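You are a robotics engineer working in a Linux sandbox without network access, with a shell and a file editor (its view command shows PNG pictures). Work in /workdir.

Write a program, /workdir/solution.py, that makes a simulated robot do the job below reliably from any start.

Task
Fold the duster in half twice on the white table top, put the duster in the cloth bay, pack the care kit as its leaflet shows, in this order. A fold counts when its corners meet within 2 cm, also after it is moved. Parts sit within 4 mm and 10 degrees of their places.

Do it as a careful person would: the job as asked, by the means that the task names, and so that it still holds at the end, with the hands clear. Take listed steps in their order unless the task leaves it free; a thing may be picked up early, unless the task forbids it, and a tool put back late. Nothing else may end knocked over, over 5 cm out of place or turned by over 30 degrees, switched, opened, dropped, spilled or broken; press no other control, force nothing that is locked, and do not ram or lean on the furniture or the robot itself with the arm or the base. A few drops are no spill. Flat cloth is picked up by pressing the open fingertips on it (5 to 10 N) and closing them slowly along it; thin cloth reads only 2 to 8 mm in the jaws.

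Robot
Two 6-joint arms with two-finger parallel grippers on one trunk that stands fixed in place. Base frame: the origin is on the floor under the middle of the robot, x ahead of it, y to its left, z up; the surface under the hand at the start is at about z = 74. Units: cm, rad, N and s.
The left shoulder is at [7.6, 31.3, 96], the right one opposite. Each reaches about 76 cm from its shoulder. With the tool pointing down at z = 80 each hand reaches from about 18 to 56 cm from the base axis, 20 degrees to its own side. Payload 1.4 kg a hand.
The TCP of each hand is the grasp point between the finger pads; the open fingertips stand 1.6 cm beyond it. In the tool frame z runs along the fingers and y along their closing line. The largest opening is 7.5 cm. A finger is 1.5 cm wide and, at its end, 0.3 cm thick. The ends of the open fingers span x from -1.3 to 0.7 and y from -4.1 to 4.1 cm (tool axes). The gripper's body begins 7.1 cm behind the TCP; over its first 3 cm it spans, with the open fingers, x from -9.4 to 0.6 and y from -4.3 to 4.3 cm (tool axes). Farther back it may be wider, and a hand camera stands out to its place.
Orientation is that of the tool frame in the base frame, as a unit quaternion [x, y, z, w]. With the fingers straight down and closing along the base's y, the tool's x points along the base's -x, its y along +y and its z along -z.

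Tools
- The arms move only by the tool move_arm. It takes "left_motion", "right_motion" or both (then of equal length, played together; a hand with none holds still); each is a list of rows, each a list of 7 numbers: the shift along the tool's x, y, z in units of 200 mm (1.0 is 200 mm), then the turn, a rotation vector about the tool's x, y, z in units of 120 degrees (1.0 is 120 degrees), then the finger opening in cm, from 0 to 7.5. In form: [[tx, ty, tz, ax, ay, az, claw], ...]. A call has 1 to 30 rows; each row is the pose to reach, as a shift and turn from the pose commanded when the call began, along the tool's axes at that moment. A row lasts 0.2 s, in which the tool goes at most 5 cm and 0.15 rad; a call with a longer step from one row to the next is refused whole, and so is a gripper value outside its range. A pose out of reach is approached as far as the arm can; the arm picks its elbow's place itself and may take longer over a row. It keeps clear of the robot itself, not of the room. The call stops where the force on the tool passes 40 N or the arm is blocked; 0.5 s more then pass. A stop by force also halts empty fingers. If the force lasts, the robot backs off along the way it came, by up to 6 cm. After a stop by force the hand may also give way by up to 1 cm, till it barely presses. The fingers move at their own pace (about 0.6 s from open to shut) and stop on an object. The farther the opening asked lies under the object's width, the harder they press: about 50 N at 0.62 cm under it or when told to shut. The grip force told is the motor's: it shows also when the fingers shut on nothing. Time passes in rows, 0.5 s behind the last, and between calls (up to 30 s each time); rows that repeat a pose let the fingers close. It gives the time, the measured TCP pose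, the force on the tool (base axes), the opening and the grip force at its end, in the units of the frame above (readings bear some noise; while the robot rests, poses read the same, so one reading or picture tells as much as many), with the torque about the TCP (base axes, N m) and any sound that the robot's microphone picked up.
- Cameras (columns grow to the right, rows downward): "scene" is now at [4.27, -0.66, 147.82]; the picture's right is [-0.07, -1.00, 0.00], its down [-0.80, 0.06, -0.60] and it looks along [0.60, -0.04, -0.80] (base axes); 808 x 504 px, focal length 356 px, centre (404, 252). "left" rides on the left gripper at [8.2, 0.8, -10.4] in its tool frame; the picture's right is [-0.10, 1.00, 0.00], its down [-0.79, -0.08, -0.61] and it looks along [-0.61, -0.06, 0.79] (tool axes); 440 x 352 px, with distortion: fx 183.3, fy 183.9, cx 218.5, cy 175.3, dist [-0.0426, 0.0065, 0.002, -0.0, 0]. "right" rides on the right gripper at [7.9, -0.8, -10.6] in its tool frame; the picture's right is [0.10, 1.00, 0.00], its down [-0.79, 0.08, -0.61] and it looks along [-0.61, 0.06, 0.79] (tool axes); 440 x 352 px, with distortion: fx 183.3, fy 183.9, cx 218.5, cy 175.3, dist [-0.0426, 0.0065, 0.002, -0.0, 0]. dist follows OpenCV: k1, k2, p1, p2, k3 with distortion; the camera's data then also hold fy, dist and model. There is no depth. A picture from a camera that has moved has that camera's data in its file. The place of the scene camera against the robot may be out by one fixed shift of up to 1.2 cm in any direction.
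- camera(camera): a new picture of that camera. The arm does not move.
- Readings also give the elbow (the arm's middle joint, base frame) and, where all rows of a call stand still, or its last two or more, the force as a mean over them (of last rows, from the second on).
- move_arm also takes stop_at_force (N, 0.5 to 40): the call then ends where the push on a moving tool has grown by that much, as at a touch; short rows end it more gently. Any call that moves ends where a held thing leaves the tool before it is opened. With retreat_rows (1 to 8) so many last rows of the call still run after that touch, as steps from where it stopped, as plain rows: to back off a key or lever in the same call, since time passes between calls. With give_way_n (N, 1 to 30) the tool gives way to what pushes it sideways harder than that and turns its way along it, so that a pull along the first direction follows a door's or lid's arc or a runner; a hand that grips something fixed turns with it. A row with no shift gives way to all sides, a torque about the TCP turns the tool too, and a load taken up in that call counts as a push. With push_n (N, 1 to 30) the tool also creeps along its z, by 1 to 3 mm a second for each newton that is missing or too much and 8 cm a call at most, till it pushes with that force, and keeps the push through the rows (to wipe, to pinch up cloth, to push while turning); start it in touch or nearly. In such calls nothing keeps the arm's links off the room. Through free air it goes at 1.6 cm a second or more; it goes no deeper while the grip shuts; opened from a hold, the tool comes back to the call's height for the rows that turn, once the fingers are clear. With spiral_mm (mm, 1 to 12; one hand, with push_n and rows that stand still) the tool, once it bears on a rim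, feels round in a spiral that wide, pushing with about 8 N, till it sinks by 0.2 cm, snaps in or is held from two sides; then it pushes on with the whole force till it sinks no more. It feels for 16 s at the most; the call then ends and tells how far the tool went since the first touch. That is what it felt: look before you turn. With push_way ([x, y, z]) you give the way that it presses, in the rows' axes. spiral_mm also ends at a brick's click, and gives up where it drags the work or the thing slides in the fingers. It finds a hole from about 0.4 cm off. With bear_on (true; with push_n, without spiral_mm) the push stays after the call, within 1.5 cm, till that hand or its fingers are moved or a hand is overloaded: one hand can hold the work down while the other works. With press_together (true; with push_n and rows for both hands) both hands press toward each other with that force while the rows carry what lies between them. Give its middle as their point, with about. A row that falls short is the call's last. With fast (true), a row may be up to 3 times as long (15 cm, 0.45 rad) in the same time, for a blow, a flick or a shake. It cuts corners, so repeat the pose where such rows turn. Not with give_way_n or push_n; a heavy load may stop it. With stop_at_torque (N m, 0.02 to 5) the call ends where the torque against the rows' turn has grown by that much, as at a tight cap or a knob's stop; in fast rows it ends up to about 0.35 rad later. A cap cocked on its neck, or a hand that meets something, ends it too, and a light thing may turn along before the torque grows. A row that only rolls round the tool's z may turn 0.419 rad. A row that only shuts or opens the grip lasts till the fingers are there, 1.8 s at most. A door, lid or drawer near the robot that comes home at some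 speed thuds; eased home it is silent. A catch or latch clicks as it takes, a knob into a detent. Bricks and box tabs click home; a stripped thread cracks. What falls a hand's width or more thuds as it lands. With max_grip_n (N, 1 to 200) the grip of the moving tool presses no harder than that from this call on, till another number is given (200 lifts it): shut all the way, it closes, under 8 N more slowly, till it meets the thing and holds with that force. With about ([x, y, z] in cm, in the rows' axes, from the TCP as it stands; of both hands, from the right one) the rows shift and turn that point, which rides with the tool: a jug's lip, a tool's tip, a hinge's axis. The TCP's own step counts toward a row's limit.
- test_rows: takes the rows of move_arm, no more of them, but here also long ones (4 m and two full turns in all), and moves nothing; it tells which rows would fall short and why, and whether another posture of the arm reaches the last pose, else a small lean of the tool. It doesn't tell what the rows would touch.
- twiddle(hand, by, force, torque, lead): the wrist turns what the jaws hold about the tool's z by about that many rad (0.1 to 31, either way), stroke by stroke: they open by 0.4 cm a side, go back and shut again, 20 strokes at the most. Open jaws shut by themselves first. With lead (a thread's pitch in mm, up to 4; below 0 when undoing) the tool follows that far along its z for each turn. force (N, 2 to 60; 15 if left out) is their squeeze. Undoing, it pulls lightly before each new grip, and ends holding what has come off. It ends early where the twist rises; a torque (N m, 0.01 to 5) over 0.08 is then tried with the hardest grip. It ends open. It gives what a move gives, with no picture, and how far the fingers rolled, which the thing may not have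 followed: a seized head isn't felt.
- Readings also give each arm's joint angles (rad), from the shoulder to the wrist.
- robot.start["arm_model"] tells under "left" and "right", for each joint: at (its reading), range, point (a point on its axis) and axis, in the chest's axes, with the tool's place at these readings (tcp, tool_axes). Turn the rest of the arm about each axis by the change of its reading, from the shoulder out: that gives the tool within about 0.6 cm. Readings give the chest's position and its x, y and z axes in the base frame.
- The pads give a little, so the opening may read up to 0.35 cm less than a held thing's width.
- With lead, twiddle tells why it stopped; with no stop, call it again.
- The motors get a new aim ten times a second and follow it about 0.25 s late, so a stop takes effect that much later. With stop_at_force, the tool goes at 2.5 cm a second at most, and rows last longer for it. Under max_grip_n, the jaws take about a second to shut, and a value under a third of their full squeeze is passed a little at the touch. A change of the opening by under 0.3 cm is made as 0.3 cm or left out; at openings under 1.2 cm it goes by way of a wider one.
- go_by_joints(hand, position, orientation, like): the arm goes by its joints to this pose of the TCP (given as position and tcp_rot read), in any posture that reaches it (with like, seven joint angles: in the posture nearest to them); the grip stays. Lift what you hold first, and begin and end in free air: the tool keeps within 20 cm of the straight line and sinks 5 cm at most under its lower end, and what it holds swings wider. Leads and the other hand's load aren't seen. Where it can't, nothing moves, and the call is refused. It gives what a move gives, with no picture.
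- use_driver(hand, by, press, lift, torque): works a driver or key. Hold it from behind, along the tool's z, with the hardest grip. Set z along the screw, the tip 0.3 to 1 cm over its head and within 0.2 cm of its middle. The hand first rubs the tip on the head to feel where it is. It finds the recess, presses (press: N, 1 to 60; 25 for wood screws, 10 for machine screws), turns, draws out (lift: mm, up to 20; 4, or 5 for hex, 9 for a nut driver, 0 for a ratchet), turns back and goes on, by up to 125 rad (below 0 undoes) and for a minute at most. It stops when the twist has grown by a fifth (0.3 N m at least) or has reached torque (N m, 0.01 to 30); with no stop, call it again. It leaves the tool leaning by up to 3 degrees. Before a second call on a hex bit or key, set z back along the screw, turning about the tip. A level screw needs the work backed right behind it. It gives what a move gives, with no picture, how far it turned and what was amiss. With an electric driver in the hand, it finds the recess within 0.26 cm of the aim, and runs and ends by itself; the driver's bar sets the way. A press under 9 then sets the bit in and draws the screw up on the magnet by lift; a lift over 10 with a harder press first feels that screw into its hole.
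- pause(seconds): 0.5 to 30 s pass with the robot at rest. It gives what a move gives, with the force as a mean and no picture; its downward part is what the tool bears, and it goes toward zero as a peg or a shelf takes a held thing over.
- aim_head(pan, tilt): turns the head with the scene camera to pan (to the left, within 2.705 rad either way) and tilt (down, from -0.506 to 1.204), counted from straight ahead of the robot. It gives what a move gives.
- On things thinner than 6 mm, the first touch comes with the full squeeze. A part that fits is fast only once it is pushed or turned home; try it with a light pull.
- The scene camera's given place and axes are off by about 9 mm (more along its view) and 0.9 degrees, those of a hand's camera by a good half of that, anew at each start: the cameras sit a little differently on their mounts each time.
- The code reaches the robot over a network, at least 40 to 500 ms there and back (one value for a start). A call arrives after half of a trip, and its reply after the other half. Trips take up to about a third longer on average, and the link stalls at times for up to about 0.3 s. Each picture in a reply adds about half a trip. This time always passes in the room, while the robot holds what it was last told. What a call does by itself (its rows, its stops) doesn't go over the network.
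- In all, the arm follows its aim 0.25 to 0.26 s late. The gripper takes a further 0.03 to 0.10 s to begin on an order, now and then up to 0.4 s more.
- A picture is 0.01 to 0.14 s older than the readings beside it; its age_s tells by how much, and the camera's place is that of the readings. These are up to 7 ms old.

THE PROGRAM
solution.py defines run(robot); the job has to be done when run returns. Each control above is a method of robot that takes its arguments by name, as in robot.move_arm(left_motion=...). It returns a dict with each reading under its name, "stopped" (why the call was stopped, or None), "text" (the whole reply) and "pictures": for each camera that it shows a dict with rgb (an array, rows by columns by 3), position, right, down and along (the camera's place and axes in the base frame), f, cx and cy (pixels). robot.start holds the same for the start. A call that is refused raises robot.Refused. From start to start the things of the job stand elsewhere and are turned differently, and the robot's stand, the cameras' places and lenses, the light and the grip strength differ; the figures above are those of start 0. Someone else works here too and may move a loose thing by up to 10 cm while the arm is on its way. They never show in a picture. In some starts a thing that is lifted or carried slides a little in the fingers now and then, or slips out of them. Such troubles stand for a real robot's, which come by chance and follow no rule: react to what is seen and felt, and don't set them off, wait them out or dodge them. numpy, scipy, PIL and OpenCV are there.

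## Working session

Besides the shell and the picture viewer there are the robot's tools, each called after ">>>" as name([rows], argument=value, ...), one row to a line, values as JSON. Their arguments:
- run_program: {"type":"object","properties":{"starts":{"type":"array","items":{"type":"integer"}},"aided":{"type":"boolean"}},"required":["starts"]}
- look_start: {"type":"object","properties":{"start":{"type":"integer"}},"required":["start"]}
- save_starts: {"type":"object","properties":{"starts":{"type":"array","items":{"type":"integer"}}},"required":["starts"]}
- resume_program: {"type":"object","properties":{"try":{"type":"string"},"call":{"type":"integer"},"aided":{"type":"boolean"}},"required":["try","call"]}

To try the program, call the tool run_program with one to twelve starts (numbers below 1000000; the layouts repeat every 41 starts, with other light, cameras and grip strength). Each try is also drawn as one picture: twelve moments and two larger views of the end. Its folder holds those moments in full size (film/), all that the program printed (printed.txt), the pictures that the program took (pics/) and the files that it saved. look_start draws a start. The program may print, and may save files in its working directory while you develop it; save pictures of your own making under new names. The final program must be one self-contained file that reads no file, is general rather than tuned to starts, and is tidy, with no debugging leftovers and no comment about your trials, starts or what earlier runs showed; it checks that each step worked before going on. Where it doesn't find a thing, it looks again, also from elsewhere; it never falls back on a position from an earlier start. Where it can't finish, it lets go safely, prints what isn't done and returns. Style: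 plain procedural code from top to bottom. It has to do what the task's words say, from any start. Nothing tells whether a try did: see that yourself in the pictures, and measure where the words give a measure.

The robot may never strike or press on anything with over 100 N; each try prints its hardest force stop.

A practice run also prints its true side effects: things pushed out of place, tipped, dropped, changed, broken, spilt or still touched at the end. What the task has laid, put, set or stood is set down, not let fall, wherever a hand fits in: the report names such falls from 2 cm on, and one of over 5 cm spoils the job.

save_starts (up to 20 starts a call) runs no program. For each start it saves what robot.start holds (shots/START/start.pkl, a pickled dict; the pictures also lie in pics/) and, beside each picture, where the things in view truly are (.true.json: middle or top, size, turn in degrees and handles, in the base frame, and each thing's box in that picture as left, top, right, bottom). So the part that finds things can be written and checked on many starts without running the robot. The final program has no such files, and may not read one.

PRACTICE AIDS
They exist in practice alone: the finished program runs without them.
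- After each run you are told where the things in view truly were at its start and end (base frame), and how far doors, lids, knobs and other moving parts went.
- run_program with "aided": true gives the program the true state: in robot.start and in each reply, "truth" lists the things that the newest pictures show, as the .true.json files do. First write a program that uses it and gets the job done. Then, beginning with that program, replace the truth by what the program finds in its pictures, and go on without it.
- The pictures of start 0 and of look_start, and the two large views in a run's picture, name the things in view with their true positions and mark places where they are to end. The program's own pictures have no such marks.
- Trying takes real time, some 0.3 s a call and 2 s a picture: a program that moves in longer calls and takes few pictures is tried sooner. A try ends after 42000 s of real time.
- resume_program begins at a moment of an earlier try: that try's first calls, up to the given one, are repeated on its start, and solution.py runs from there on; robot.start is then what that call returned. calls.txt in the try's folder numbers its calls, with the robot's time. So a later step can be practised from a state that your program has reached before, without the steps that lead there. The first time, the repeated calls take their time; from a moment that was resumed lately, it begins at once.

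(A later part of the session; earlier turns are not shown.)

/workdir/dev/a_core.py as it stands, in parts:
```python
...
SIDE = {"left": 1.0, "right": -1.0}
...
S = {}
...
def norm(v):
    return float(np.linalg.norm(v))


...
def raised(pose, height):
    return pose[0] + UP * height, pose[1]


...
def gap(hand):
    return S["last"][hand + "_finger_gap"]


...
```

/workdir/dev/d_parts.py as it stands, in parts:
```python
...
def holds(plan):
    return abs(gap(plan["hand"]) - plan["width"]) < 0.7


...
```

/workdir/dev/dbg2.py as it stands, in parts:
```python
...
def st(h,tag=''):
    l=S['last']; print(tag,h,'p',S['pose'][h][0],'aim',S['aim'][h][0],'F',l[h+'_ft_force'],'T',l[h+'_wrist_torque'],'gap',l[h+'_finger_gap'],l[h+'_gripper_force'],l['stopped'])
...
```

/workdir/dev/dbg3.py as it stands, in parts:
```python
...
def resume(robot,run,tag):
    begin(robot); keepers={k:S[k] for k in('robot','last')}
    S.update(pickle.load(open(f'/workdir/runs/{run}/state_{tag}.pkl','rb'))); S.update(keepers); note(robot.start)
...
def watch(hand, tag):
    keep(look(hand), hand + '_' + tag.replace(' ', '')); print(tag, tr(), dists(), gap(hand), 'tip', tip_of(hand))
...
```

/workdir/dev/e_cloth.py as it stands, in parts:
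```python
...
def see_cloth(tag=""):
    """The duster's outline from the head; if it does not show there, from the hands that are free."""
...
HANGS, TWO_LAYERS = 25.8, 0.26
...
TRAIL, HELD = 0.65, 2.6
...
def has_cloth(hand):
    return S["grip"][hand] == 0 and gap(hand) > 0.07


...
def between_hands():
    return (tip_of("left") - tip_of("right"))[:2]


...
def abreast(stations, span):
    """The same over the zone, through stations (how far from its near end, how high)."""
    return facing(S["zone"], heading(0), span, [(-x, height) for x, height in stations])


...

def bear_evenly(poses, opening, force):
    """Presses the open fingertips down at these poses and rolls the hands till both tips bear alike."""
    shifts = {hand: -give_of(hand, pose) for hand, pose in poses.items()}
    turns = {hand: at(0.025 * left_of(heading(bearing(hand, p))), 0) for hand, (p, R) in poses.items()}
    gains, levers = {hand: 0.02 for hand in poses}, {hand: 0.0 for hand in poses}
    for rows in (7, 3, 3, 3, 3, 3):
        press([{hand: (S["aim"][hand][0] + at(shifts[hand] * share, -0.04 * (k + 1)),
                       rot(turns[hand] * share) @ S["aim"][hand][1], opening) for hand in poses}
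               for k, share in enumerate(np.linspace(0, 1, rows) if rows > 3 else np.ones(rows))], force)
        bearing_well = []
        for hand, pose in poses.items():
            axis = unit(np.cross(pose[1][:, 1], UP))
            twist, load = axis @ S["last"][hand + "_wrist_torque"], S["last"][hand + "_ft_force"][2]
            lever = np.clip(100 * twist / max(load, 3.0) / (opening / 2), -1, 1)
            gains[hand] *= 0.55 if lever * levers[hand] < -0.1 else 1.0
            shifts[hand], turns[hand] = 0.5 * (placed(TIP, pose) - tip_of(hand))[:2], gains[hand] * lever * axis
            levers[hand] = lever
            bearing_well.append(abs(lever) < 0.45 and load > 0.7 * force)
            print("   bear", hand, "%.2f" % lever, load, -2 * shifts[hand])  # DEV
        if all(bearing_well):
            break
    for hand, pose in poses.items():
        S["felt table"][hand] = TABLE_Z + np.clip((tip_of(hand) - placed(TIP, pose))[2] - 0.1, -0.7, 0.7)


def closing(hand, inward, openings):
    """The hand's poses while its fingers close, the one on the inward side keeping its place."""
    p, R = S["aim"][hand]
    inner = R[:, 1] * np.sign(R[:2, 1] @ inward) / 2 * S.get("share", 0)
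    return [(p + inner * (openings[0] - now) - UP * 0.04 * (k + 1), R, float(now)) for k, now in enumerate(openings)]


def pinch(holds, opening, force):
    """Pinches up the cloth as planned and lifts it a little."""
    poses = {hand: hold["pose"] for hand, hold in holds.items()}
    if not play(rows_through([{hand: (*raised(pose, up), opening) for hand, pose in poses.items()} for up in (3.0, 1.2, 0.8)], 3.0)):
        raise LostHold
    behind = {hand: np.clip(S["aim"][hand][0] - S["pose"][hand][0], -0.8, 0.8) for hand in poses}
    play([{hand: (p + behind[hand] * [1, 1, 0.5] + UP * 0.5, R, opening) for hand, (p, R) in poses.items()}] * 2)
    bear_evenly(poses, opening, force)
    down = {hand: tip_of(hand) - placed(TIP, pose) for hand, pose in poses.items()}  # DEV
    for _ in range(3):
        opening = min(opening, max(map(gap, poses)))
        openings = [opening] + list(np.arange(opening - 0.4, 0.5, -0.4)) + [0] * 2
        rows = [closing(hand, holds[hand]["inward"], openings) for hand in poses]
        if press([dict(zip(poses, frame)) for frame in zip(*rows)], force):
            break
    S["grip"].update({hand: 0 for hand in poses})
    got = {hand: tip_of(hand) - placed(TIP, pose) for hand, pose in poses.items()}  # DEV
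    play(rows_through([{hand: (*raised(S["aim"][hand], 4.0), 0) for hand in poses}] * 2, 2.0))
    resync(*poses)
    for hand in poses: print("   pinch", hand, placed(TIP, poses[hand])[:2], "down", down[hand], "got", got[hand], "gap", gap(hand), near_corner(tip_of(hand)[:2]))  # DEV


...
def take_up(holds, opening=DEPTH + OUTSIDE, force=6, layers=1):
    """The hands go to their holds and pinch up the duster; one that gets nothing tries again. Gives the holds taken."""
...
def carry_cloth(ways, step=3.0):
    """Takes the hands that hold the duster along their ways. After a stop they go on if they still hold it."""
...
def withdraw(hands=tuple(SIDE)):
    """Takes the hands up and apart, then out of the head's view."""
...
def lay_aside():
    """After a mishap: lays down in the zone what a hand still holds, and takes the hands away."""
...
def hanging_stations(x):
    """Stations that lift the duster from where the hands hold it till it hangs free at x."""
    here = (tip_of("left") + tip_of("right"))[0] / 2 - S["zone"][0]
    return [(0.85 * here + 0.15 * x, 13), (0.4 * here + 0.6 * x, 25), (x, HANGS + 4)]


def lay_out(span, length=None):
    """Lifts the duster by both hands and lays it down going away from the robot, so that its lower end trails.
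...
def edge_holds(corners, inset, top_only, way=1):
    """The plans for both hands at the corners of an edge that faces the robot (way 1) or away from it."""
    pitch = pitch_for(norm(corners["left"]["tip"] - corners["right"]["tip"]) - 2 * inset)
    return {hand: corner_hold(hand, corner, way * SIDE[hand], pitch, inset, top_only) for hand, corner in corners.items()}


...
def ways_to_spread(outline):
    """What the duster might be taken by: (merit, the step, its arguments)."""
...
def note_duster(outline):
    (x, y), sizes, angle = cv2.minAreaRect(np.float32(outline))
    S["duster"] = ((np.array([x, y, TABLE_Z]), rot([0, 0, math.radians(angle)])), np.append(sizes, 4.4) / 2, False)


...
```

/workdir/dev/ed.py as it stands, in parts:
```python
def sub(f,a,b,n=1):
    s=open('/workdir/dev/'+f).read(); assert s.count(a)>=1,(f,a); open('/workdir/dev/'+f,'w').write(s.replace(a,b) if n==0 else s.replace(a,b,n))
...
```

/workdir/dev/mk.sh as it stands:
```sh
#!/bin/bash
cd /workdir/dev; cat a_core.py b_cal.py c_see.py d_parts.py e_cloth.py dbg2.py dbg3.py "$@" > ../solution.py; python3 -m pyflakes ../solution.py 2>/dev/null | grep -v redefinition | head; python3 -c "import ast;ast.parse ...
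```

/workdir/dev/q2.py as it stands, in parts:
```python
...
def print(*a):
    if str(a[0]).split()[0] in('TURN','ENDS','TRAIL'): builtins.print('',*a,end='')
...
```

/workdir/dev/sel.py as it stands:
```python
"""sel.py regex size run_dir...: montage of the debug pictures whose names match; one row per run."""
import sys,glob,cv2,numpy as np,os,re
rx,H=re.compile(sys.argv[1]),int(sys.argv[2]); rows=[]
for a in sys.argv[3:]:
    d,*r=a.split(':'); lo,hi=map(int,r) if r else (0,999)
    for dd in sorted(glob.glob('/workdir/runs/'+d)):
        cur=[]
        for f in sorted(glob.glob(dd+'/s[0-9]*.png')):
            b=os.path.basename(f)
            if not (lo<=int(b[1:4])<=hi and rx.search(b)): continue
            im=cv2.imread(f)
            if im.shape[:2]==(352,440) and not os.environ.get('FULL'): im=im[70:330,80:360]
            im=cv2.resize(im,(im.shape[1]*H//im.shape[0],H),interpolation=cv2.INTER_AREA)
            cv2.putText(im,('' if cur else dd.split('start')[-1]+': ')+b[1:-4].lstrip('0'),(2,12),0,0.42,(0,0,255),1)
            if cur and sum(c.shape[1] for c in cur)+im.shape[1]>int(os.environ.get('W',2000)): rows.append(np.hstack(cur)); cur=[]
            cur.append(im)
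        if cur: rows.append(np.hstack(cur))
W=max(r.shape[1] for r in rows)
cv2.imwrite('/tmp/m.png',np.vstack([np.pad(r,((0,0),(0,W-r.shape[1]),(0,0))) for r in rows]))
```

View /tmp/m.png

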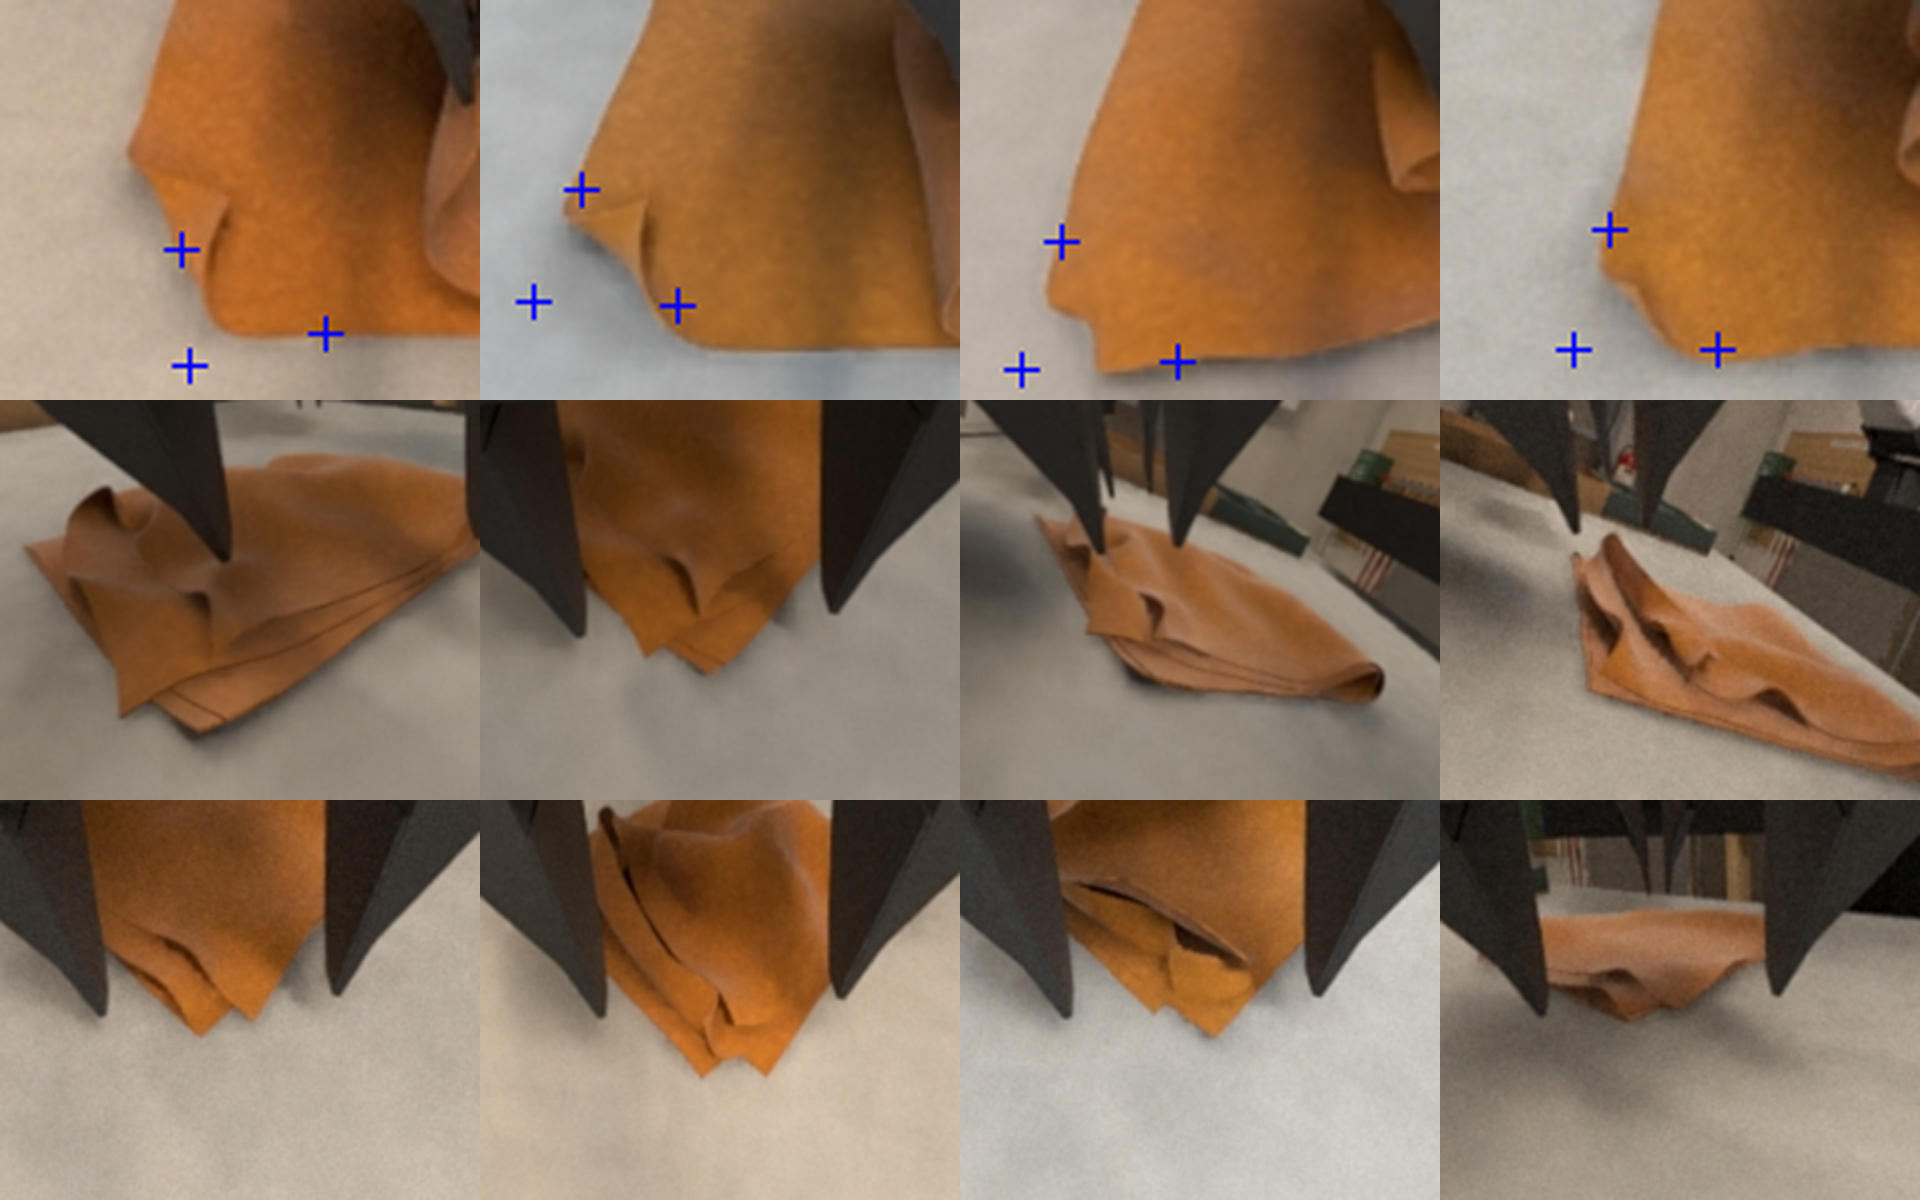

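```bash
cd /workdir/dev; cat > p12.py <<'E'
import glob,re,sys,numpy as np,ast
for run in sys.argv[1:]:
    print('==',run)
    for d in sorted(glob.glob('/workdir/runs/'+run+'_*')):
        L=open(d+'/log.txt').read().split('\n'); out=d.split('start')[-1]+':'; step=None; gaps=[]; prev=None
        for l in L:
            m=re.search(r' (TURN|ENDS|TRAIL|EDGE|FLAT|LOST|FOLDED|UNFOLD)( \w+)?',l)
            if m: step=m[1]+(m[2] or '' if m[1]=='EDGE' else ''); 
            m=re.search(r'pinch (\w+).*gap ([\d.]+)',l)
            if m: gaps.append(float(m[2]))
            m=re.search(r'top (\d+) loop \((\[\[.*?\]\]), ([\d.]+)',l)
            if m:
                C=np.array(ast.literal_eval(m[2]))
                if step and step.startswith('EDGE') and float(m[3])>0.8:
                    far=np.argsort(-C[:,0])[:2]; far=sorted(far,key=lambda i:-C[i,1])
                    out+='\n    %s %s op %s '%(m[1],step[5:6],m[3])+' | '.join('z%.1f diag %.1f g%s'%(C[i,2]-74.1,np.linalg.norm(C[i]-C[(i+2)%4])-40.7,g) for i,g in zip(far,gaps[-2:]))
                gaps=[]; step=None
        if '\n' in out: print(out)
E
python3 p12.py 077 080 082
```

```text
== 077
0:
    23 4 op 0.88 z0.0 diag -0.6 g0.16 | z3.7 diag -5.8 g0.2
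    83 1 op 0.86 z1.9 diag -5.5 g0.16 | z0.7 diag -3.8 g0.2
10:
    36 8 op 0.85 z2.0 diag -6.7 g0.16 | z1.3 diag -1.7 g0.16
    39 9 op 0.83 z1.0 diag -4.2 g0.16 | z0.1 diag -6.7 g0.24
    70 2 op 0.85 z1.8 diag -5.6 g0.2 | z0.2 diag -4.2 g0.2
    73 3 op 0.89 z0.0 diag -4.5 g0.16 | z0.0 diag -1.6 g0.16
19:
    22 3 op 0.97 z1.1 diag -2.1 g0.21 | z0.0 diag -0.0 g0.17
22:
    62 1 op 0.97 z0.8 diag -0.6 g0.19 | z0.8 diag -0.3 g0.19
24:
    29 6 op 0.82 z1.5 diag -5.6 g0.21 | z0.1 diag -4.2 g0.21
25:
    52 1 op 0.82 z1.0 diag -2.4 g0.2 | z1.7 diag -8.6 g0.2
    55 1 op 0.92 z1.8 diag -4.2 g0.18 | z0.7 diag -1.9 g0.2
    70 2 op 0.89 z0.0 diag -2.4 g0.21 | z0.5 diag -1.1 g0.17
    73 2 op 0.92 z0.0 diag 0.2 g0.17 | z0.4 diag -2.7 g0.17
26:
    31 7 op 0.83 z0.1 diag -4.5 g0.19 | z0.1 diag -6.0 g0.16
    42 1 op 0.83 z0.1 diag -5.4 g0.2 | z0.4 diag -4.9 g0.19
    70 6 op 0.96 z0.0 diag -2.3 g0.18 | z0.0 diag -0.6 g0.18
5:
    22 5 op 0.89 z1.5 diag -3.5 g0.2 | z0.1 diag -3.6 g0.2
8:
    22 3 op 0.87 z0.3 diag -3.8 g0.18 | z1.2 diag -4.3 g0.18
== 080
0:
    28 F op 0.95 z0.6 diag -0.6 g0.2 | z1.7 diag -1.1 g0.2
11:
    22 F op 0.89 z0.0 diag -1.2 g0.18 | z0.2 diag -3.2 g0.21
22:
    33 F op 0.85 z0.8 diag -10.3 g0.19 | z1.8 diag -3.9 g0.19
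24:
    30 F op 0.95 z0.8 diag -0.4 g0.15 | z0.8 diag -0.4 g0.18
26:
    21 F op 0.86 z0.0 diag -3.9 g0.21 | z0.3 diag -3.2 g0.18
5:
    26 F op 0.97 z0.2 diag -0.7 g0.17 | z0.0 diag -0.1 g0.18
8:
    27 F op 0.87 z0.2 diag -5.4 g0.18 | z0.2 diag -3.5 g0.18
    31 F op 0.87 z1.2 diag -4.4 g0.18 | z1.4 diag -4.4 g0.18
== 082
1:
    21 F op 0.99 z0.1 diag 0.5 g0.2 | z0.2 diag 0.3 g0.17
12:
    28 F op 0.82 z4.4 diag -4.3 g0.16 | z0.7 diag -5.5 g0.18
    43 F op 0.86 z3.0 diag -2.8 g0.16 | z0.2 diag -4.0 g0.18
13:
    20 F op 0.87 z0.0 diag -1.7 g0.17 | z0.0 diag -9.9 g0.24
    30 F op 0.89 z0.0 diag 0.2 g0.21 | z0.6 diag -5.4 g0.17
    42 F op 0.96 z0.0 diag -0.2 g0.17 | z0.7 diag -2.8 g0.17
    46 F op 0.99 z0.0 diag -0.6 g0.17 | z0.2 diag 0.5 g0.17
14:
    21 F op 0.89 z0.2 diag -3.8 g0.18 | z2.0 diag -3.0 g0.15
16:
    24 F op 0.92 z0.0 diag -2.3 g0.16 | z1.2 diag -3.4 g0.19
    29 F op 0.97 z1.0 diag -0.2 g0.0 | z0.0 diag -1.3 g0.13
    62 F op 0.85 z0.0 diag -3.8 g0.19 | z0.0 diag -2.7 g0.19
17:
    28 F op 0.83 z0.1 diag -4.8 g0.19 | z2.3 diag -2.3 g0.19
    38 F op 0.96 z0.8 diag 0.4 g0.19 | z0.0 diag -3.0 g0.15
    42 F op 0.98 z1.0 diag -4.2 g0.19 | z0.3 diag 0.5 g0.17
    52 F op 0.98 z0.8 diag 0.3 g0.19 | z0.0 diag -4.1 g0.19
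    65 F op 0.88 z0.0 diag -3.2 g0.19 | z0.3 diag -4.3 g0.19
2:
    19 F op 0.98 z1.3 diag -0.7 g0.2 | z0.0 diag -0.3 g0.18
    29 F op 0.87 z0.2 diag -3.6 g0.2 | z0.1 diag -6.6 g0.2
    33 F op 0.99 z1.3 diag -1.1 g0.2 | z1.0 diag 0.4 g0.2
    43 F op 0.88 z0.3 diag -2.8 g0.2 | z0.1 diag -4.3 g0.2
4:
    24 F op 0.97 z1.2 diag -1.9 g0.16 | z1.0 diag -0.3 g0.2
    28 F op 0.89 z0.1 diag -2.9 g0.16 | z1.7 diag -6.0 g0.12
    33 F op 0.88 z3.1 diag -4.9 g0.2 | z0.5 diag -3.2 g0.16
    37 F op 0.9 z0.1 diag -2.9 g0.16 | z1.7 diag -4.9 g0.2
6:
    18 F op 0.94 z0.8 diag 0.0 g0.18 | z1.7 diag -1.8 g0.18
    50 F op 0.85 z0.3 diag -4.6 g0.2 | z0.2 diag -3.8 g0.2
    54 F op 0.88 z0.9 diag -1.9 g0.18 | z2.8 diag -3.9 g0.16
7:
    20 F op 0.94 z0.8 diag -0.4 g0.2 | z0.5 diag -1.2 g0.13
9:
    38 F op 0.95 z2.5 diag -3.3 g0.16 | z0.3 diag 0.6 g0.16
    44 F op 0.89 z0.0 diag -5.4 g0.16 | z0.1 diag -3.2 g0.2
```

```bash
cd /workdir/dev; for s in 14 6 1 7; do grep -E "HALF|rubbed|   off|is_strip|PLAY" ../runs/082_start$s/log.txt | cut -c1-200 | sed -n 1,16p; echo; done; python3 sel.py 'Tloop' 260 082_start14:35:39 082_start6:34:38 082_start1:35:36 082_start7:34:35; python3 - <<'E'
import cv2,numpy as np
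im=cv2.imread('/tmp/m.png'); h=260
cv2.imwrite('/tmp/m.png',np.vstack([np.hstack([im[:h],im[h:2*h]]),np.hstack([im[2*h:3*h],im[3*h:]])]))
E
```

```text
 276.9    PLAY stopped in row 10 (left hand): the held thing left the tool; the commanded pose is now the measured one []
 478.3    PLAY None ['right hand out of reach, approached as far as the arm can: row 24 (row 24: joint 6 at its end (1 is at the shoulder); short by 0.5 cm and 0.0 rad)']
 478.3 rubbed left p [44.04 17.94 75.57] aim [44.04 17.94 75.57] F [-2.5, -1.9, 3.0] T [-0.02, 0.02, -0.02] gap 1.18 0.1 None
 478.3    off [-1.11 -1.01 -0.13]
 478.3 rubbed right p [ 43.55 -16.97  75.74] aim [ 43.55 -16.97  75.74] F [-2.3, 1.5, 3.0] T [0.04, 0.02, -0.01] gap 1.22 0.0 None
 478.3    off [-1.33  1.55  0.18]
 492.4 is_strip 14.834881782531738 30.099763870239258 0.9351192554174536
 492.4 HALF (0.6 -0.5 0.5) (-0.3 -0.4 0.7)
 509.2 rubbed left p [33.84  1.62 75.76] aim [33.84  1.62 75.76] F [-0.4, 1.5, 2.8] T [0.02, -0.01, 0.02] gap 0.0 43.0 None
 509.2    off [ 0.9   1.92 -0.11]
 509.2 rubbed right p [50.62 -3.65 75.83] aim [50.62 -3.65 75.83] F [0.6, -1.7, 6.7] T [0.01, 0.02, -0.01] gap 0.0 40.3 None
 509.2    off [-0.24 -2.43  0.11]
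 517.3 is_strip 15.730897903442383 28.519197463989258 0.8573635554802644
 517.3 is_strip 15.730897903442383 28.519197463989258 0.8573635554802644

 181.0    PLAY stopped in row 9 (left hand): the held thing left the tool; the commanded pose is now the measured one []
 421.9    PLAY None ['right hand out of reach, approached as far as the arm can: row 23 (row 23: joint 6 at its end (1 is at the shoulder); short by 0.3 cm and 0.0 rad)']
 421.9 rubbed left p [43.39 17.13 75.37] aim [43.39 17.13 75.37] F [-2.8, -2.7, 2.5] T [-0.08, 0.02, 0.01] gap 1.24 0.0 None
 421.9    off [-1.81 -1.16 -0.17]
 421.9 rubbed right p [ 42.85 -17.27  75.87] aim [ 42.85 -17.27  75.87] F [-0.6, 0.6, 5.4] T [0.04, -0.05, 0.0] gap 1.19 0.1 None
 421.9    off [-1.59  1.52  0.05]
 437.6 is_strip 14.727968215942383 29.986818313598633 0.9463460986870296
 437.6 HALF (0.1 -0.2 0.4) (0.3 0.1 0.5)
 455.4 rubbed left p [33.64  2.2  75.53] aim [33.64  2.2  75.53] F [0.7, 1.5, 2.2] T [0.04, 0.01, 0.03] gap 0.0 38.7 None
 455.4    off [ 0.72  2.71 -0.21]
 455.4 rubbed right p [50.63 -4.05 75.96] aim [50.63 -4.05 75.96] F [1.3, -0.3, 6.6] T [-0.02, 0.02, 0.01] gap 0.0 43.3 None
 455.4    off [-0.28 -2.7  -0.03]
 464.0 is_strip 15.059206008911133 29.06878662109375 0.8953363631111418
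 464.0 is_strip 15.059206008911133 29.06878662109375 0.8953363631111418
 484.8    PLAY stopped in row 10 (right hand): the held thing left the tool; the commanded pose is now the measured one []
 670.8    PLAY None ["left hand out of reach, approached as far as the arm can: row 17 (row 17: the arm would meet the robot's body; short by 0.6 cm and 0.0 rad)"]

 312.5    PLAY stopped in row 12 (left hand): the held thing left the tool; the commanded pose is now the measured one []
 372.4    PLAY stopped in row 12 (right hand): the held thing left the tool; the commanded pose is now the measured one []
 465.6    PLAY None ['left hand out of reach, approached as far as the arm can: row 25 (row 25: joint 6 at its end (1 is at the shoulder); short by 0.5 cm and 0.0 rad)', 'right hand out of reach, appr
 465.6 rubbed left p [44.14 14.87 75.97] aim [44.14 14.87 75.97] F [-0.6, -1.8, 4.1] T [-0.08, 0.0, -0.02] gap 1.2 0.0 None
 465.6    off [-0.86 -0.9   0.1 ]
 465.6 rubbed right p [ 43.2  -20.37  75.58] aim [ 43.2  -20.37  75.58] F [-2.7, 1.7, 3.8] T [0.04, 0.04, -0.01] gap 1.18 0.3 None
 465.6    off [-1.11  1.04 -0.22]
 481.6 is_strip 15.145442962646484 29.822172164916992 0.9561002436285311
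 481.6 HALF (0.0 -0.4 1.3) (0.3 0.1 0.1)
 499.9 rubbed left p [32.63 -0.82 75.98] aim [32.63 -0.82 75.98] F [-0.2, 2.8, 3.4] T [-0.01, 0.03, 0.0] gap 0.0 33.2 None
 499.9    off [-0.36  2.75 -0.08]
 499.9 rubbed right p [51.28 -6.88 75.92] aim [51.28 -6.88 75.92] F [1.3, 0.2, 2.9] T [-0.04, 0.06, -0.03] gap 0.0 36.6 None
 499.9    off [ 0.34 -2.48 -0.08]
 508.6 is_strip 14.667558670043945 29.723989486694336 0.96581838378523
 508.6 is_strip 14.667558670043945 29.723989486694336 0.96581838378523
 542.3    PLAY stopped in row 12 (left hand): the held thing left the tool; the commanded pose is now the measured one []

 231.9    PLAY stopped in row 6 (left hand): the held thing left the tool; the commanded pose is now the measured one []
 468.8    PLAY None ['right hand out of reach, approached as far as the arm can: row 24 (row 24: joint 6 at its end (1 is at the shoulder); short by 0.4 cm and 0.0 rad)']
 468.8 rubbed left p [44.43 14.26 75.68] aim [44.43 14.26 75.68] F [-2.6, -2.2, 3.5] T [-0.05, 0.0, 0.02] gap 1.19 0.1 None
 468.8    off [-1.49 -0.73 -0.06]
 468.8 rubbed right p [ 42.91 -21.67  75.85] aim [ 42.91 -21.67  75.85] F [-1.2, 1.2, 3.4] T [0.06, 0.02, -0.03] gap 1.19 0.2 None
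 468.8    off [-1.39  0.7  -0.03]
 483.4 is_strip 14.682682991027832 29.823467254638672 0.951377309337777
 483.4 HALF (0.2 -0.3 0.0) (-0.0 -0.3 0.0)
 499.8 rubbed left p [34.1  -0.93 75.84] aim [34.1  -0.93 75.84] F [-0.2, 1.7, 4.5] T [0.04, -0.01, -0.04] gap 0.0 40.5 None
 499.8    off [ 1.19  2.66 -0.09]
 499.8 rubbed right p [50.53 -6.73 75.9 ] aim [50.53 -6.73 75.9 ] F [-1.6, -0.8, 3.4] T [-0.05, -0.02, 0.0] gap 0.0 43.0 None
 499.8    off [-0.43 -2.33 -0.16]
 507.9 is_strip 14.928237915039062 29.4558162689209 0.9297327645252017
 507.9 is_strip 14.928237915039062 29.4558162689209 0.9297327645252017
 565.7 rubbed left p [46.77 10.11 76.02] aim [46.77 10.11 76.02] F [-1.5, -1.4, 4.1] T [-0.06, -0.01, -0.02] gap 1.25 0.1 None
 565.7    off [-0.15  1.72  0.21]
```

View /tmp/m.png

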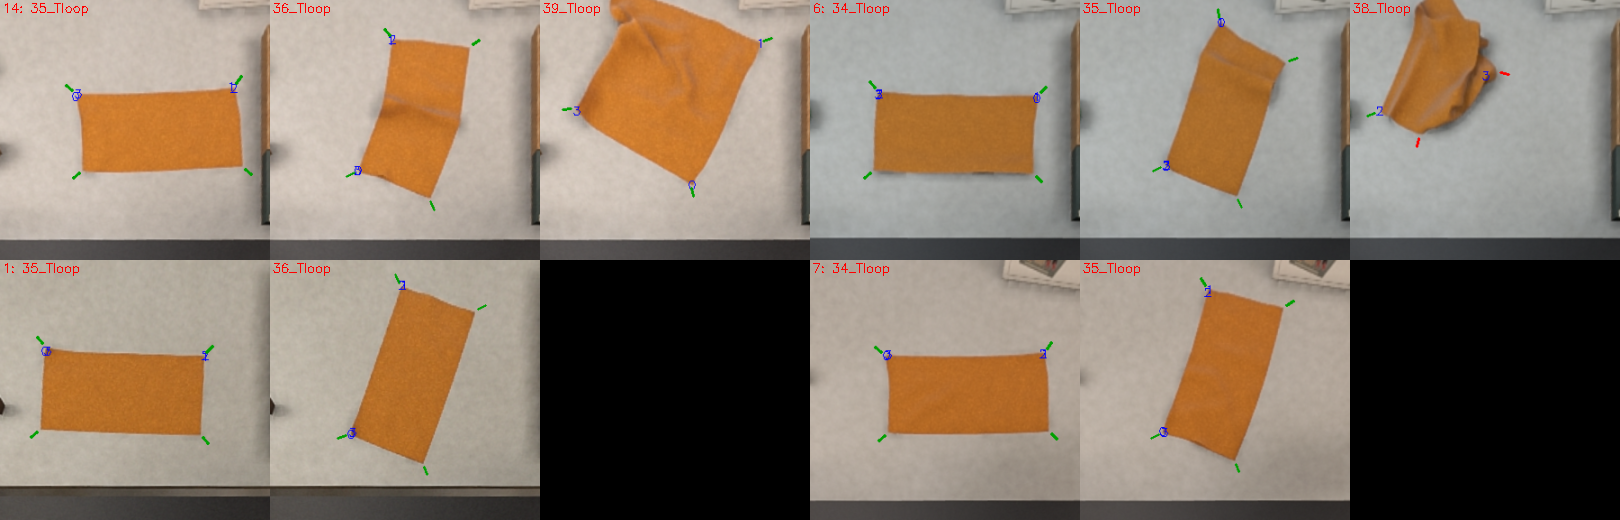

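```bash
cd /workdir/dev; cp e_cloth.py e_cloth_v9.py; cat ed.py mk.sh; python3 - <<'E'
from ed import *
f='e_cloth.py'
sub(f,'''    return S["grip"][hand] == 0 and gap(hand) > 0.07''','''    return S["grip"][hand] < 0.5 and gap(hand) > max(0.07, S["grip"][hand] + 0.03)''')
sub(f,'''        openings = [opening] + list(np.arange(opening - 0.4, 0.5, -0.4)) + [0] * 2
        rows = [closing(hand, holds[hand]["inward"], openings) for hand in poses]''','''        openings = [opening] + list(np.arange(opening - 0.4, 0.5, -0.4))
        rows = [closing(hand, holds[hand]["inward"], openings + [shut[hand]] * 2) for hand in poses]''')
sub(f,'''    bear_evenly(poses, opening, force)
    down''','''    bear_evenly(poses, opening, force)
    shut = S.get("shut", {"left": 0, "right": 0})
    down''')
sub(f,'''    S["grip"].update({hand: 0 for hand in poses})
    got''','''    S["grip"].update({hand: shut[hand] for hand in poses})
    print("   shut", [(gap(hand), S["last"][hand + "_gripper_force"]) for hand in poses])  # DEV
    got''')
sub(f,'''(*raised(S["aim"][hand], 4.0), 0) for hand in poses}] * 2, 2.0))''','''(*raised(S["aim"][hand], 4.0), shut[hand]) for hand in poses}] * 2, 2.0))''')
sub(f,'''"gap", gap(hand), near_corner''','''"gap", gap(hand), S["last"][hand + "_gripper_force"], near_corner''')
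E
cat > m2.py <<'E'

def run(robot):
    resume(robot, '081_start19', 'edge12')
    for shut in ((0.1, 0.05), (0.15, 0.1), (0.1, 0.1)):
        S['shut'] = dict(zip(SIDE, shut))
        try:
            withdraw()
            outline = see_cloth('loop'); note_duster(outline)
            ways = [w for w in ways_to_spread(outline) if w[1] is by_edge]
            corners = max(ways, key=lambda w: w[0])[2][0]
            take_up(edge_holds(corners, 1.8, False))
            for hand in SIDE: watch(hand, 'got')
            span = norm(between_hands())
            carry_cloth(abreast(hanging_stations(21 - S['zone'][0]), span + 0.5))
            for hand in SIDE: watch(hand, 'hang'); st(hand)
            lay_out(span + 0.5, HANGS)
        except LostHold:
            print('LOST', gap('left'), gap('right')); lay_aside()
    withdraw(); see_cloth('loop')
E
./mk.sh m0.py m2.py
```

```text
def sub(f,a,b,n=1):
    s=open('/workdir/dev/'+f).read(); assert s.count(a)>=1,(f,a); open('/workdir/dev/'+f,'w').write(s.replace(a,b) if n==0 else s.replace(a,b,n))
def func(f,name,new):
    """replaces the top-level function name by new text"""
    import re
    s=open('/workdir/dev/'+f).read(); i=s.index('def '+name+'(')
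    m=re.search(r'\n\n\n(?=\S)',s[i:]); j=i+m.start() if m else len(s)
    open('/workdir/dev/'+f,'w').write(s[:i]+new.strip('\n')+s[j:] if new.strip() else s[:i]+s[j+3:])
#!/bin/bash
cd /workdir/dev; cat a_core.py b_cal.py c_see.py d_parts.py e_cloth.py dbg2.py dbg3.py "$@" > ../solution.py; python3 -m pyflakes ../solution.py 2>/dev/null | grep -v redefinition | head; python3 -c "import ast;ast.parse(open('../solution.py').read())"
```

>>> resume_program(try="081_start19", call=308, aided=true)

```text
start 19: the program ran to its end; ended at 586 s after 97 calls; force stops 0; side effects: none; picture: runs/083_start19/film.png
truly, at the start (base frame, cm): duster middle [38.8, -13.2, 76.4], its own corners [[33.3, -15.1, 74.1], [42.2, -20.6, 74.1], [32.4, -17.3, 76.2], [33.2, -2.7, 74.1]], 21% lying open; white table top top [51.0, -12.0, 74.0], turned -90.0 degrees; cloth bay top [44.5, -44.5, 74.4], turned -90.0 degrees; worktop oil bottle middle [29.2, 7.9, 79.6], turned 62.0 degrees; green beeswax tin middle [35.1, 36.2, 76.3], turned -107.0 degrees; touch up pot middle [64.1, 17.1, 76.9], turned 35.0 degrees; cork block middle [43.6, 33.5, 77.7], turned 102.0 degrees; brown filler stick middle [60.0, 7.6, 77.0], turned -118.0 degrees; white filler stick middle [46.5, 17.9, 77.0], turned 102.0 degrees; black filler stick middle [39.0, 10.3, 77.0], turned -2.0 degrees; yellow filler stick middle [20.8, 27.5, 77.0], turned -172.0 degrees; care kit caddy middle [38.1, -44.5, 75.7], turned -90.0 degrees; folded shorts middle [36.0, 68.8, 76.4], turned -89.0 degrees; folded shorts middle [35.4, 67.9, 74.8], turned -91.0 degrees
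truly, at the end (base frame, cm): duster middle [43.2, -3.4, 74.1], its own corners [[28.9, 11.0, 74.8], [29.8, -17.2, 74.1], [52.3, -17.7, 74.7], [52.1, 9.9, 74.2]], 89% lying open; white table top top [51.0, -12.0, 74.0], turned -90.0 degrees; cloth bay top [44.5, -44.5, 74.4], turned -90.0 degrees; worktop oil bottle middle [29.2, 28.0, 79.6], turned 103.0 degrees; green beeswax tin middle [35.1, 36.2, 76.3], turned -107.0 degrees; touch up pot middle [53.8, 31.9, 76.9], turned 54.0 degrees; cork block middle [43.6, 33.5, 77.7], turned 102.0 degrees; brown filler stick middle [49.8, 24.0, 77.0], turned -96.0 degrees; white filler stick middle [51.2, 40.2, 77.0], turned 104.0 degrees; black filler stick middle [39.3, 23.9, 77.0], turned -9.0 degrees; yellow filler stick middle [20.8, 27.5, 77.0], turned -172.0 degrees; care kit caddy middle [38.1, -44.5, 75.7], turned -90.0 degrees; folded shorts middle [36.0, 68.8, 76.4], turned -89.0 degrees; folded shorts middle [35.4, 67.9, 74.8], turned -91.0 degrees
```

```bash
cd /workdir/dev; grep -vE "bear" ../runs/083_start19/log.txt | cut -c1-250; W=1900 python3 sel.py '.' 230 083_start19
```

```text
 415.6 top 1 loop ([[56.1, 11.1, 74.1], [58.3, -16.9, 74.2], [29.4, -20.2, 74.2], [27.2, 8.6, 74.1]], 0.99, 75.1) area 846 [28.1, 29.1, 28.9, 29.0, 41.1, 40.2]
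 427.3 corner left 0.80 [26.79  9.24] [-0.6  0.6] 0.12 (3, array([-0.2, -1.2])) 
 427.3 corner right 0.81 [ 28.7  -19.78] [-0.9  0. ] 0.00 (2, array([ 0.4, -0.4])) 
 448.1    shut [(0.17, 48.6), (0.17, 52.0)]
 449.2    pinch left [27.75  8.17] down [ 0.02  0.1  -0.33] got [ 0.52 -0.17 -0.28] gap 0.17 48.2 (3, array([-1.4, -0. ]))
 449.2    pinch right [ 28.96 -17.82] down [0.08 0.01 0.48] got [1.02 0.23 0.53] gap 0.17 52.5 (2, array([-0.1, -1.8]))
 449.2 got ([[53.1, 12.0, 74.1], [56.0, -16.6, 74.2], [29.9, -19.8, 77.7], [28.4, 7.2, 76.6]], 0.92, 78.1) [28.7, 26.5, 27.1, 25.3, 39.5, 36.5] 0.17 tip [27.39  8.66 76.61]
 449.2 got ([[53.1, 12.0, 74.1], [56.0, -16.6, 74.2], [29.9, -19.8, 77.7], [28.4, 7.2, 76.6]], 0.92, 78.1) [28.7, 26.5, 27.1, 25.3, 39.5, 36.5] 0.17 tip [ 28.3  -18.35  77.53]
 452.3 hang ([[22.6, 12.0, 78.0], [23.7, -16.3, 78.0], [22.7, -17.9, 104.2], [21.8, 9.4, 103.2]], 0.12, 104.8) [28.3, 26.3, 27.3, 25.3, 39.8, 36.0] 0.17 tip [ 21.25  10.55 103.29]
 452.3  left p [ 21.26  10.92 104.85] aim [ 21.    11.11 104.94] F [0.1, -0.5, -0.9] T [-0.03, -0.01, -0.03] gap 0.17 48.7 None
 452.3 hang ([[23.4, 12.1, 78.0], [25.8, -16.2, 78.0], [22.7, -17.9, 104.2], [21.8, 9.4, 103.2]], 0.13, 104.8) [28.4, 26.4, 27.3, 25.4, 39.8, 36.1] 0.17 tip [ 21.18 -16.41 104.19]
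 452.3  right p [ 21.11 -16.78 105.75] aim [ 20.92 -17.11 105.74] F [0.1, -0.3, -1.5] T [0.04, -0.02, 0.06] gap 0.17 51.7 None
 455.7 taut at 27.0 0.17 0.17 ([[23.4, 12.1, 78.0], [25.8, -16.2, 78.0], [22.7, -17.9, 104.2], [21.8, 9.4, 103.2]], 0.13, 104.8)
 472.4 top 8 loop ([[29.5, 11.1, 74.6], [30.6, -17.5, 74.1], [53.0, -17.2, 75.6], [52.2, 9.8, 74.4]], 0.87, 75.8) area 730 [28.6, 22.5, 27.0, 22.7, 36.8, 34.8]
 479.0 corner left 0.79 [28.58 10.81] [-0.5  0.4] 0.06 (0, array([ 0.2, -0.1])) 
 479.0 corner right 0.78 [ 29.78 -17.96] [-0.8 -0.1] 0.00 (1, array([0.4, 0.6])) BLUNT
 498.1    shut [(0.19, 29.5), (0.73, 6.0)]
 499.3    pinch left [29.62  9.52] down [-0.14  0.15 -0.33] got [ 1.1  -0.21 -0.27] gap 0.17 28.9 (0, array([-1.2,  1.2]))
 499.3    pinch right [ 30.22 -16.14] down [-0.01 -0.06  0.49] got [0.62 0.15 0.52] gap 0.17 47.6 (1, array([-0.1, -0.8]))
 500.4 corner left 0.77 [28.08 11.21] [-1.  -0.1] 0.00 (0, array([ 0.3, -0.2])) 
 517.7    shut [(0.29, 8.0)]
 518.9    pinch left [28.62  9.42] down [-0.04  0.11 -0.28] got [ 0.86 -0.08 -0.28] gap 0.23 4.8 (0, array([-0.9,  0.8]))
 518.9 got ([[29.2, 10.1, 78.3], [30.9, -16.0, 76.4], [47.0, -17.4, 75.7], [48.4, 9.8, 74.2]], 0.75, 78.3) [26.2, 16.2, 27.3, 19.6, 32.9, 31.3] 0.23 tip [28.34 10.09 76.48]
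 518.9 got ([[29.2, 10.1, 78.3], [30.9, -16.0, 76.4], [47.0, -17.4, 75.7], [48.4, 9.8, 74.2]], 0.75, 78.3) [26.2, 16.2, 27.3, 19.6, 32.9, 31.3] 0.17 tip [ 29.52 -16.6   77.66]
 521.9 hang ([[21.9, 10.9, 105.2], [22.9, -15.6, 102.7], [22.1, -15.0, 76.2], [21.2, 11.7, 78.7]], 0.1, 105.2) [26.6, 26.5, 26.8, 26.5, 38.9, 36.4] 0.23 tip [ 21.44  10.54 103.47]
 521.9  left p [ 21.44  10.9  105.03] aim [ 21.    10.96 104.99] F [-0.6, 0.4, -1.4] T [-0.02, -0.07, 0.0] gap 0.23 4.5 None
 521.9 hang ([[21.9, 10.9, 105.3], [22.9, -15.6, 102.8], [22.7, -14.9, 76.2], [21.2, 11.7, 78.9]], 0.11, 105.3) [26.6, 26.6, 26.8, 26.4, 38.9, 36.3] 0.17 tip [ 21.32 -16.32 104.01]
 521.9  right p [ 21.24 -16.69 105.57] aim [ 20.92 -16.96 105.75] F [0.7, -0.3, 0.7] T [0.04, -0.01, 0.08] gap 0.17 48.5 None
 525.3 taut at 26.8 0.23 0.17 ([[21.9, 10.9, 105.3], [22.9, -15.6, 102.8], [22.7, -14.9, 76.2], [21.2, 11.7, 78.9]], 0.11, 105.3)
 542.4 top 16 loop ([[58.6, 11.1, 74.1], [57.1, -16.1, 75.0], [29.2, -17.3, 74.6], [29.8, 11.3, 74.1]], 0.97, 75.2) area 843 [27.3, 27.9, 28.6, 28.8, 40.9, 38.7]
 549.0 corner left 0.73 [29.   12.17] [-0.3  0.5] 0.03 (3, array([-0.1, -1.3])) BLUNT
 549.0 corner right 0.79 [ 28.66 -16.99] [-1.1 -0.2] -0.06 (2, array([ 0.5, -0.1])) 
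 561.0    shut [(0.17, 47.6), (0.19, 43.0)]
 562.2    pinch left [30.07 10.85] down [-0.1   0.11 -0.31] got [ 0.7  -0.14 -0.31] gap 0.17 48.0 (3, array([-1.3,  0.3]))
 562.2    pinch right [ 28.88 -15.33] down [ 0.04 -0.06  0.52] got [0.94 0.1  0.52] gap 0.19 42.8 (2, array([-0.6, -1.7]))
 562.2 got ([[56.0, 10.9, 74.1], [53.9, -16.6, 75.0], [30.0, -16.9, 76.7], [30.7, 9.4, 77.3]], 0.91, 78.9) [27.6, 24.0, 26.3, 25.5, 38.2, 34.9] 0.17 tip [29.89 10.99 76.67]
 562.2 got ([[56.0, 10.9, 74.1], [53.9, -16.6, 75.0], [30.0, -16.9, 76.7], [30.7, 9.4, 77.4]], 0.91, 78.9) [27.6, 24.0, 26.3, 25.6, 38.2, 34.9] 0.19 tip [ 28.6  -15.58  77.51]
 565.4 hang ([[21.8, 10.8, 77.4], [22.8, -16.8, 78.8], [22.7, -17.5, 103.5], [21.7, 8.9, 103.8]], 0.1, 105.4) [27.7, 24.7, 26.4, 26.5, 38.5, 35.9] 0.17 tip [ 21.21  10.05 103.26]
 565.4  left p [ 21.22  10.4  104.82] aim [ 21.    10.9  104.95] F [-0.5, -1.1, -0.3] T [-0.05, 0.0, -0.03] gap 0.17 47.5 None
 565.4 hang ([[22.5, 10.8, 77.4], [24.4, -16.8, 78.9], [22.7, -17.4, 103.5], [21.7, 8.9, 103.8]], 0.11, 105.4) [27.7, 24.7, 26.3, 26.5, 38.4, 35.9] 0.19 tip [ 21.2  -16.13 104.22]
 565.4  right p [ 21.15 -16.48 105.78] aim [ 20.92 -16.9  105.78] F [0.3, -1.0, -1.7] T [0.04, -0.02, 0.06] gap 0.19 42.3 None
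 568.8 taut at 26.2 0.17 0.19 ([[22.5, 10.8, 77.4], [24.4, -16.8, 78.9], [22.7, -17.4, 103.5], [21.7, 8.9, 103.8]], 0.11, 105.4)
 585.5 top 23 loop ([[28.9, 11.0, 74.8], [29.8, -17.2, 74.1], [52.3, -17.7, 74.7], [52.1, 9.9, 74.2]], 0.89, 75.7) area 742 [28.2, 22.5, 27.6, 23.2, 37.0, 35.1]
```

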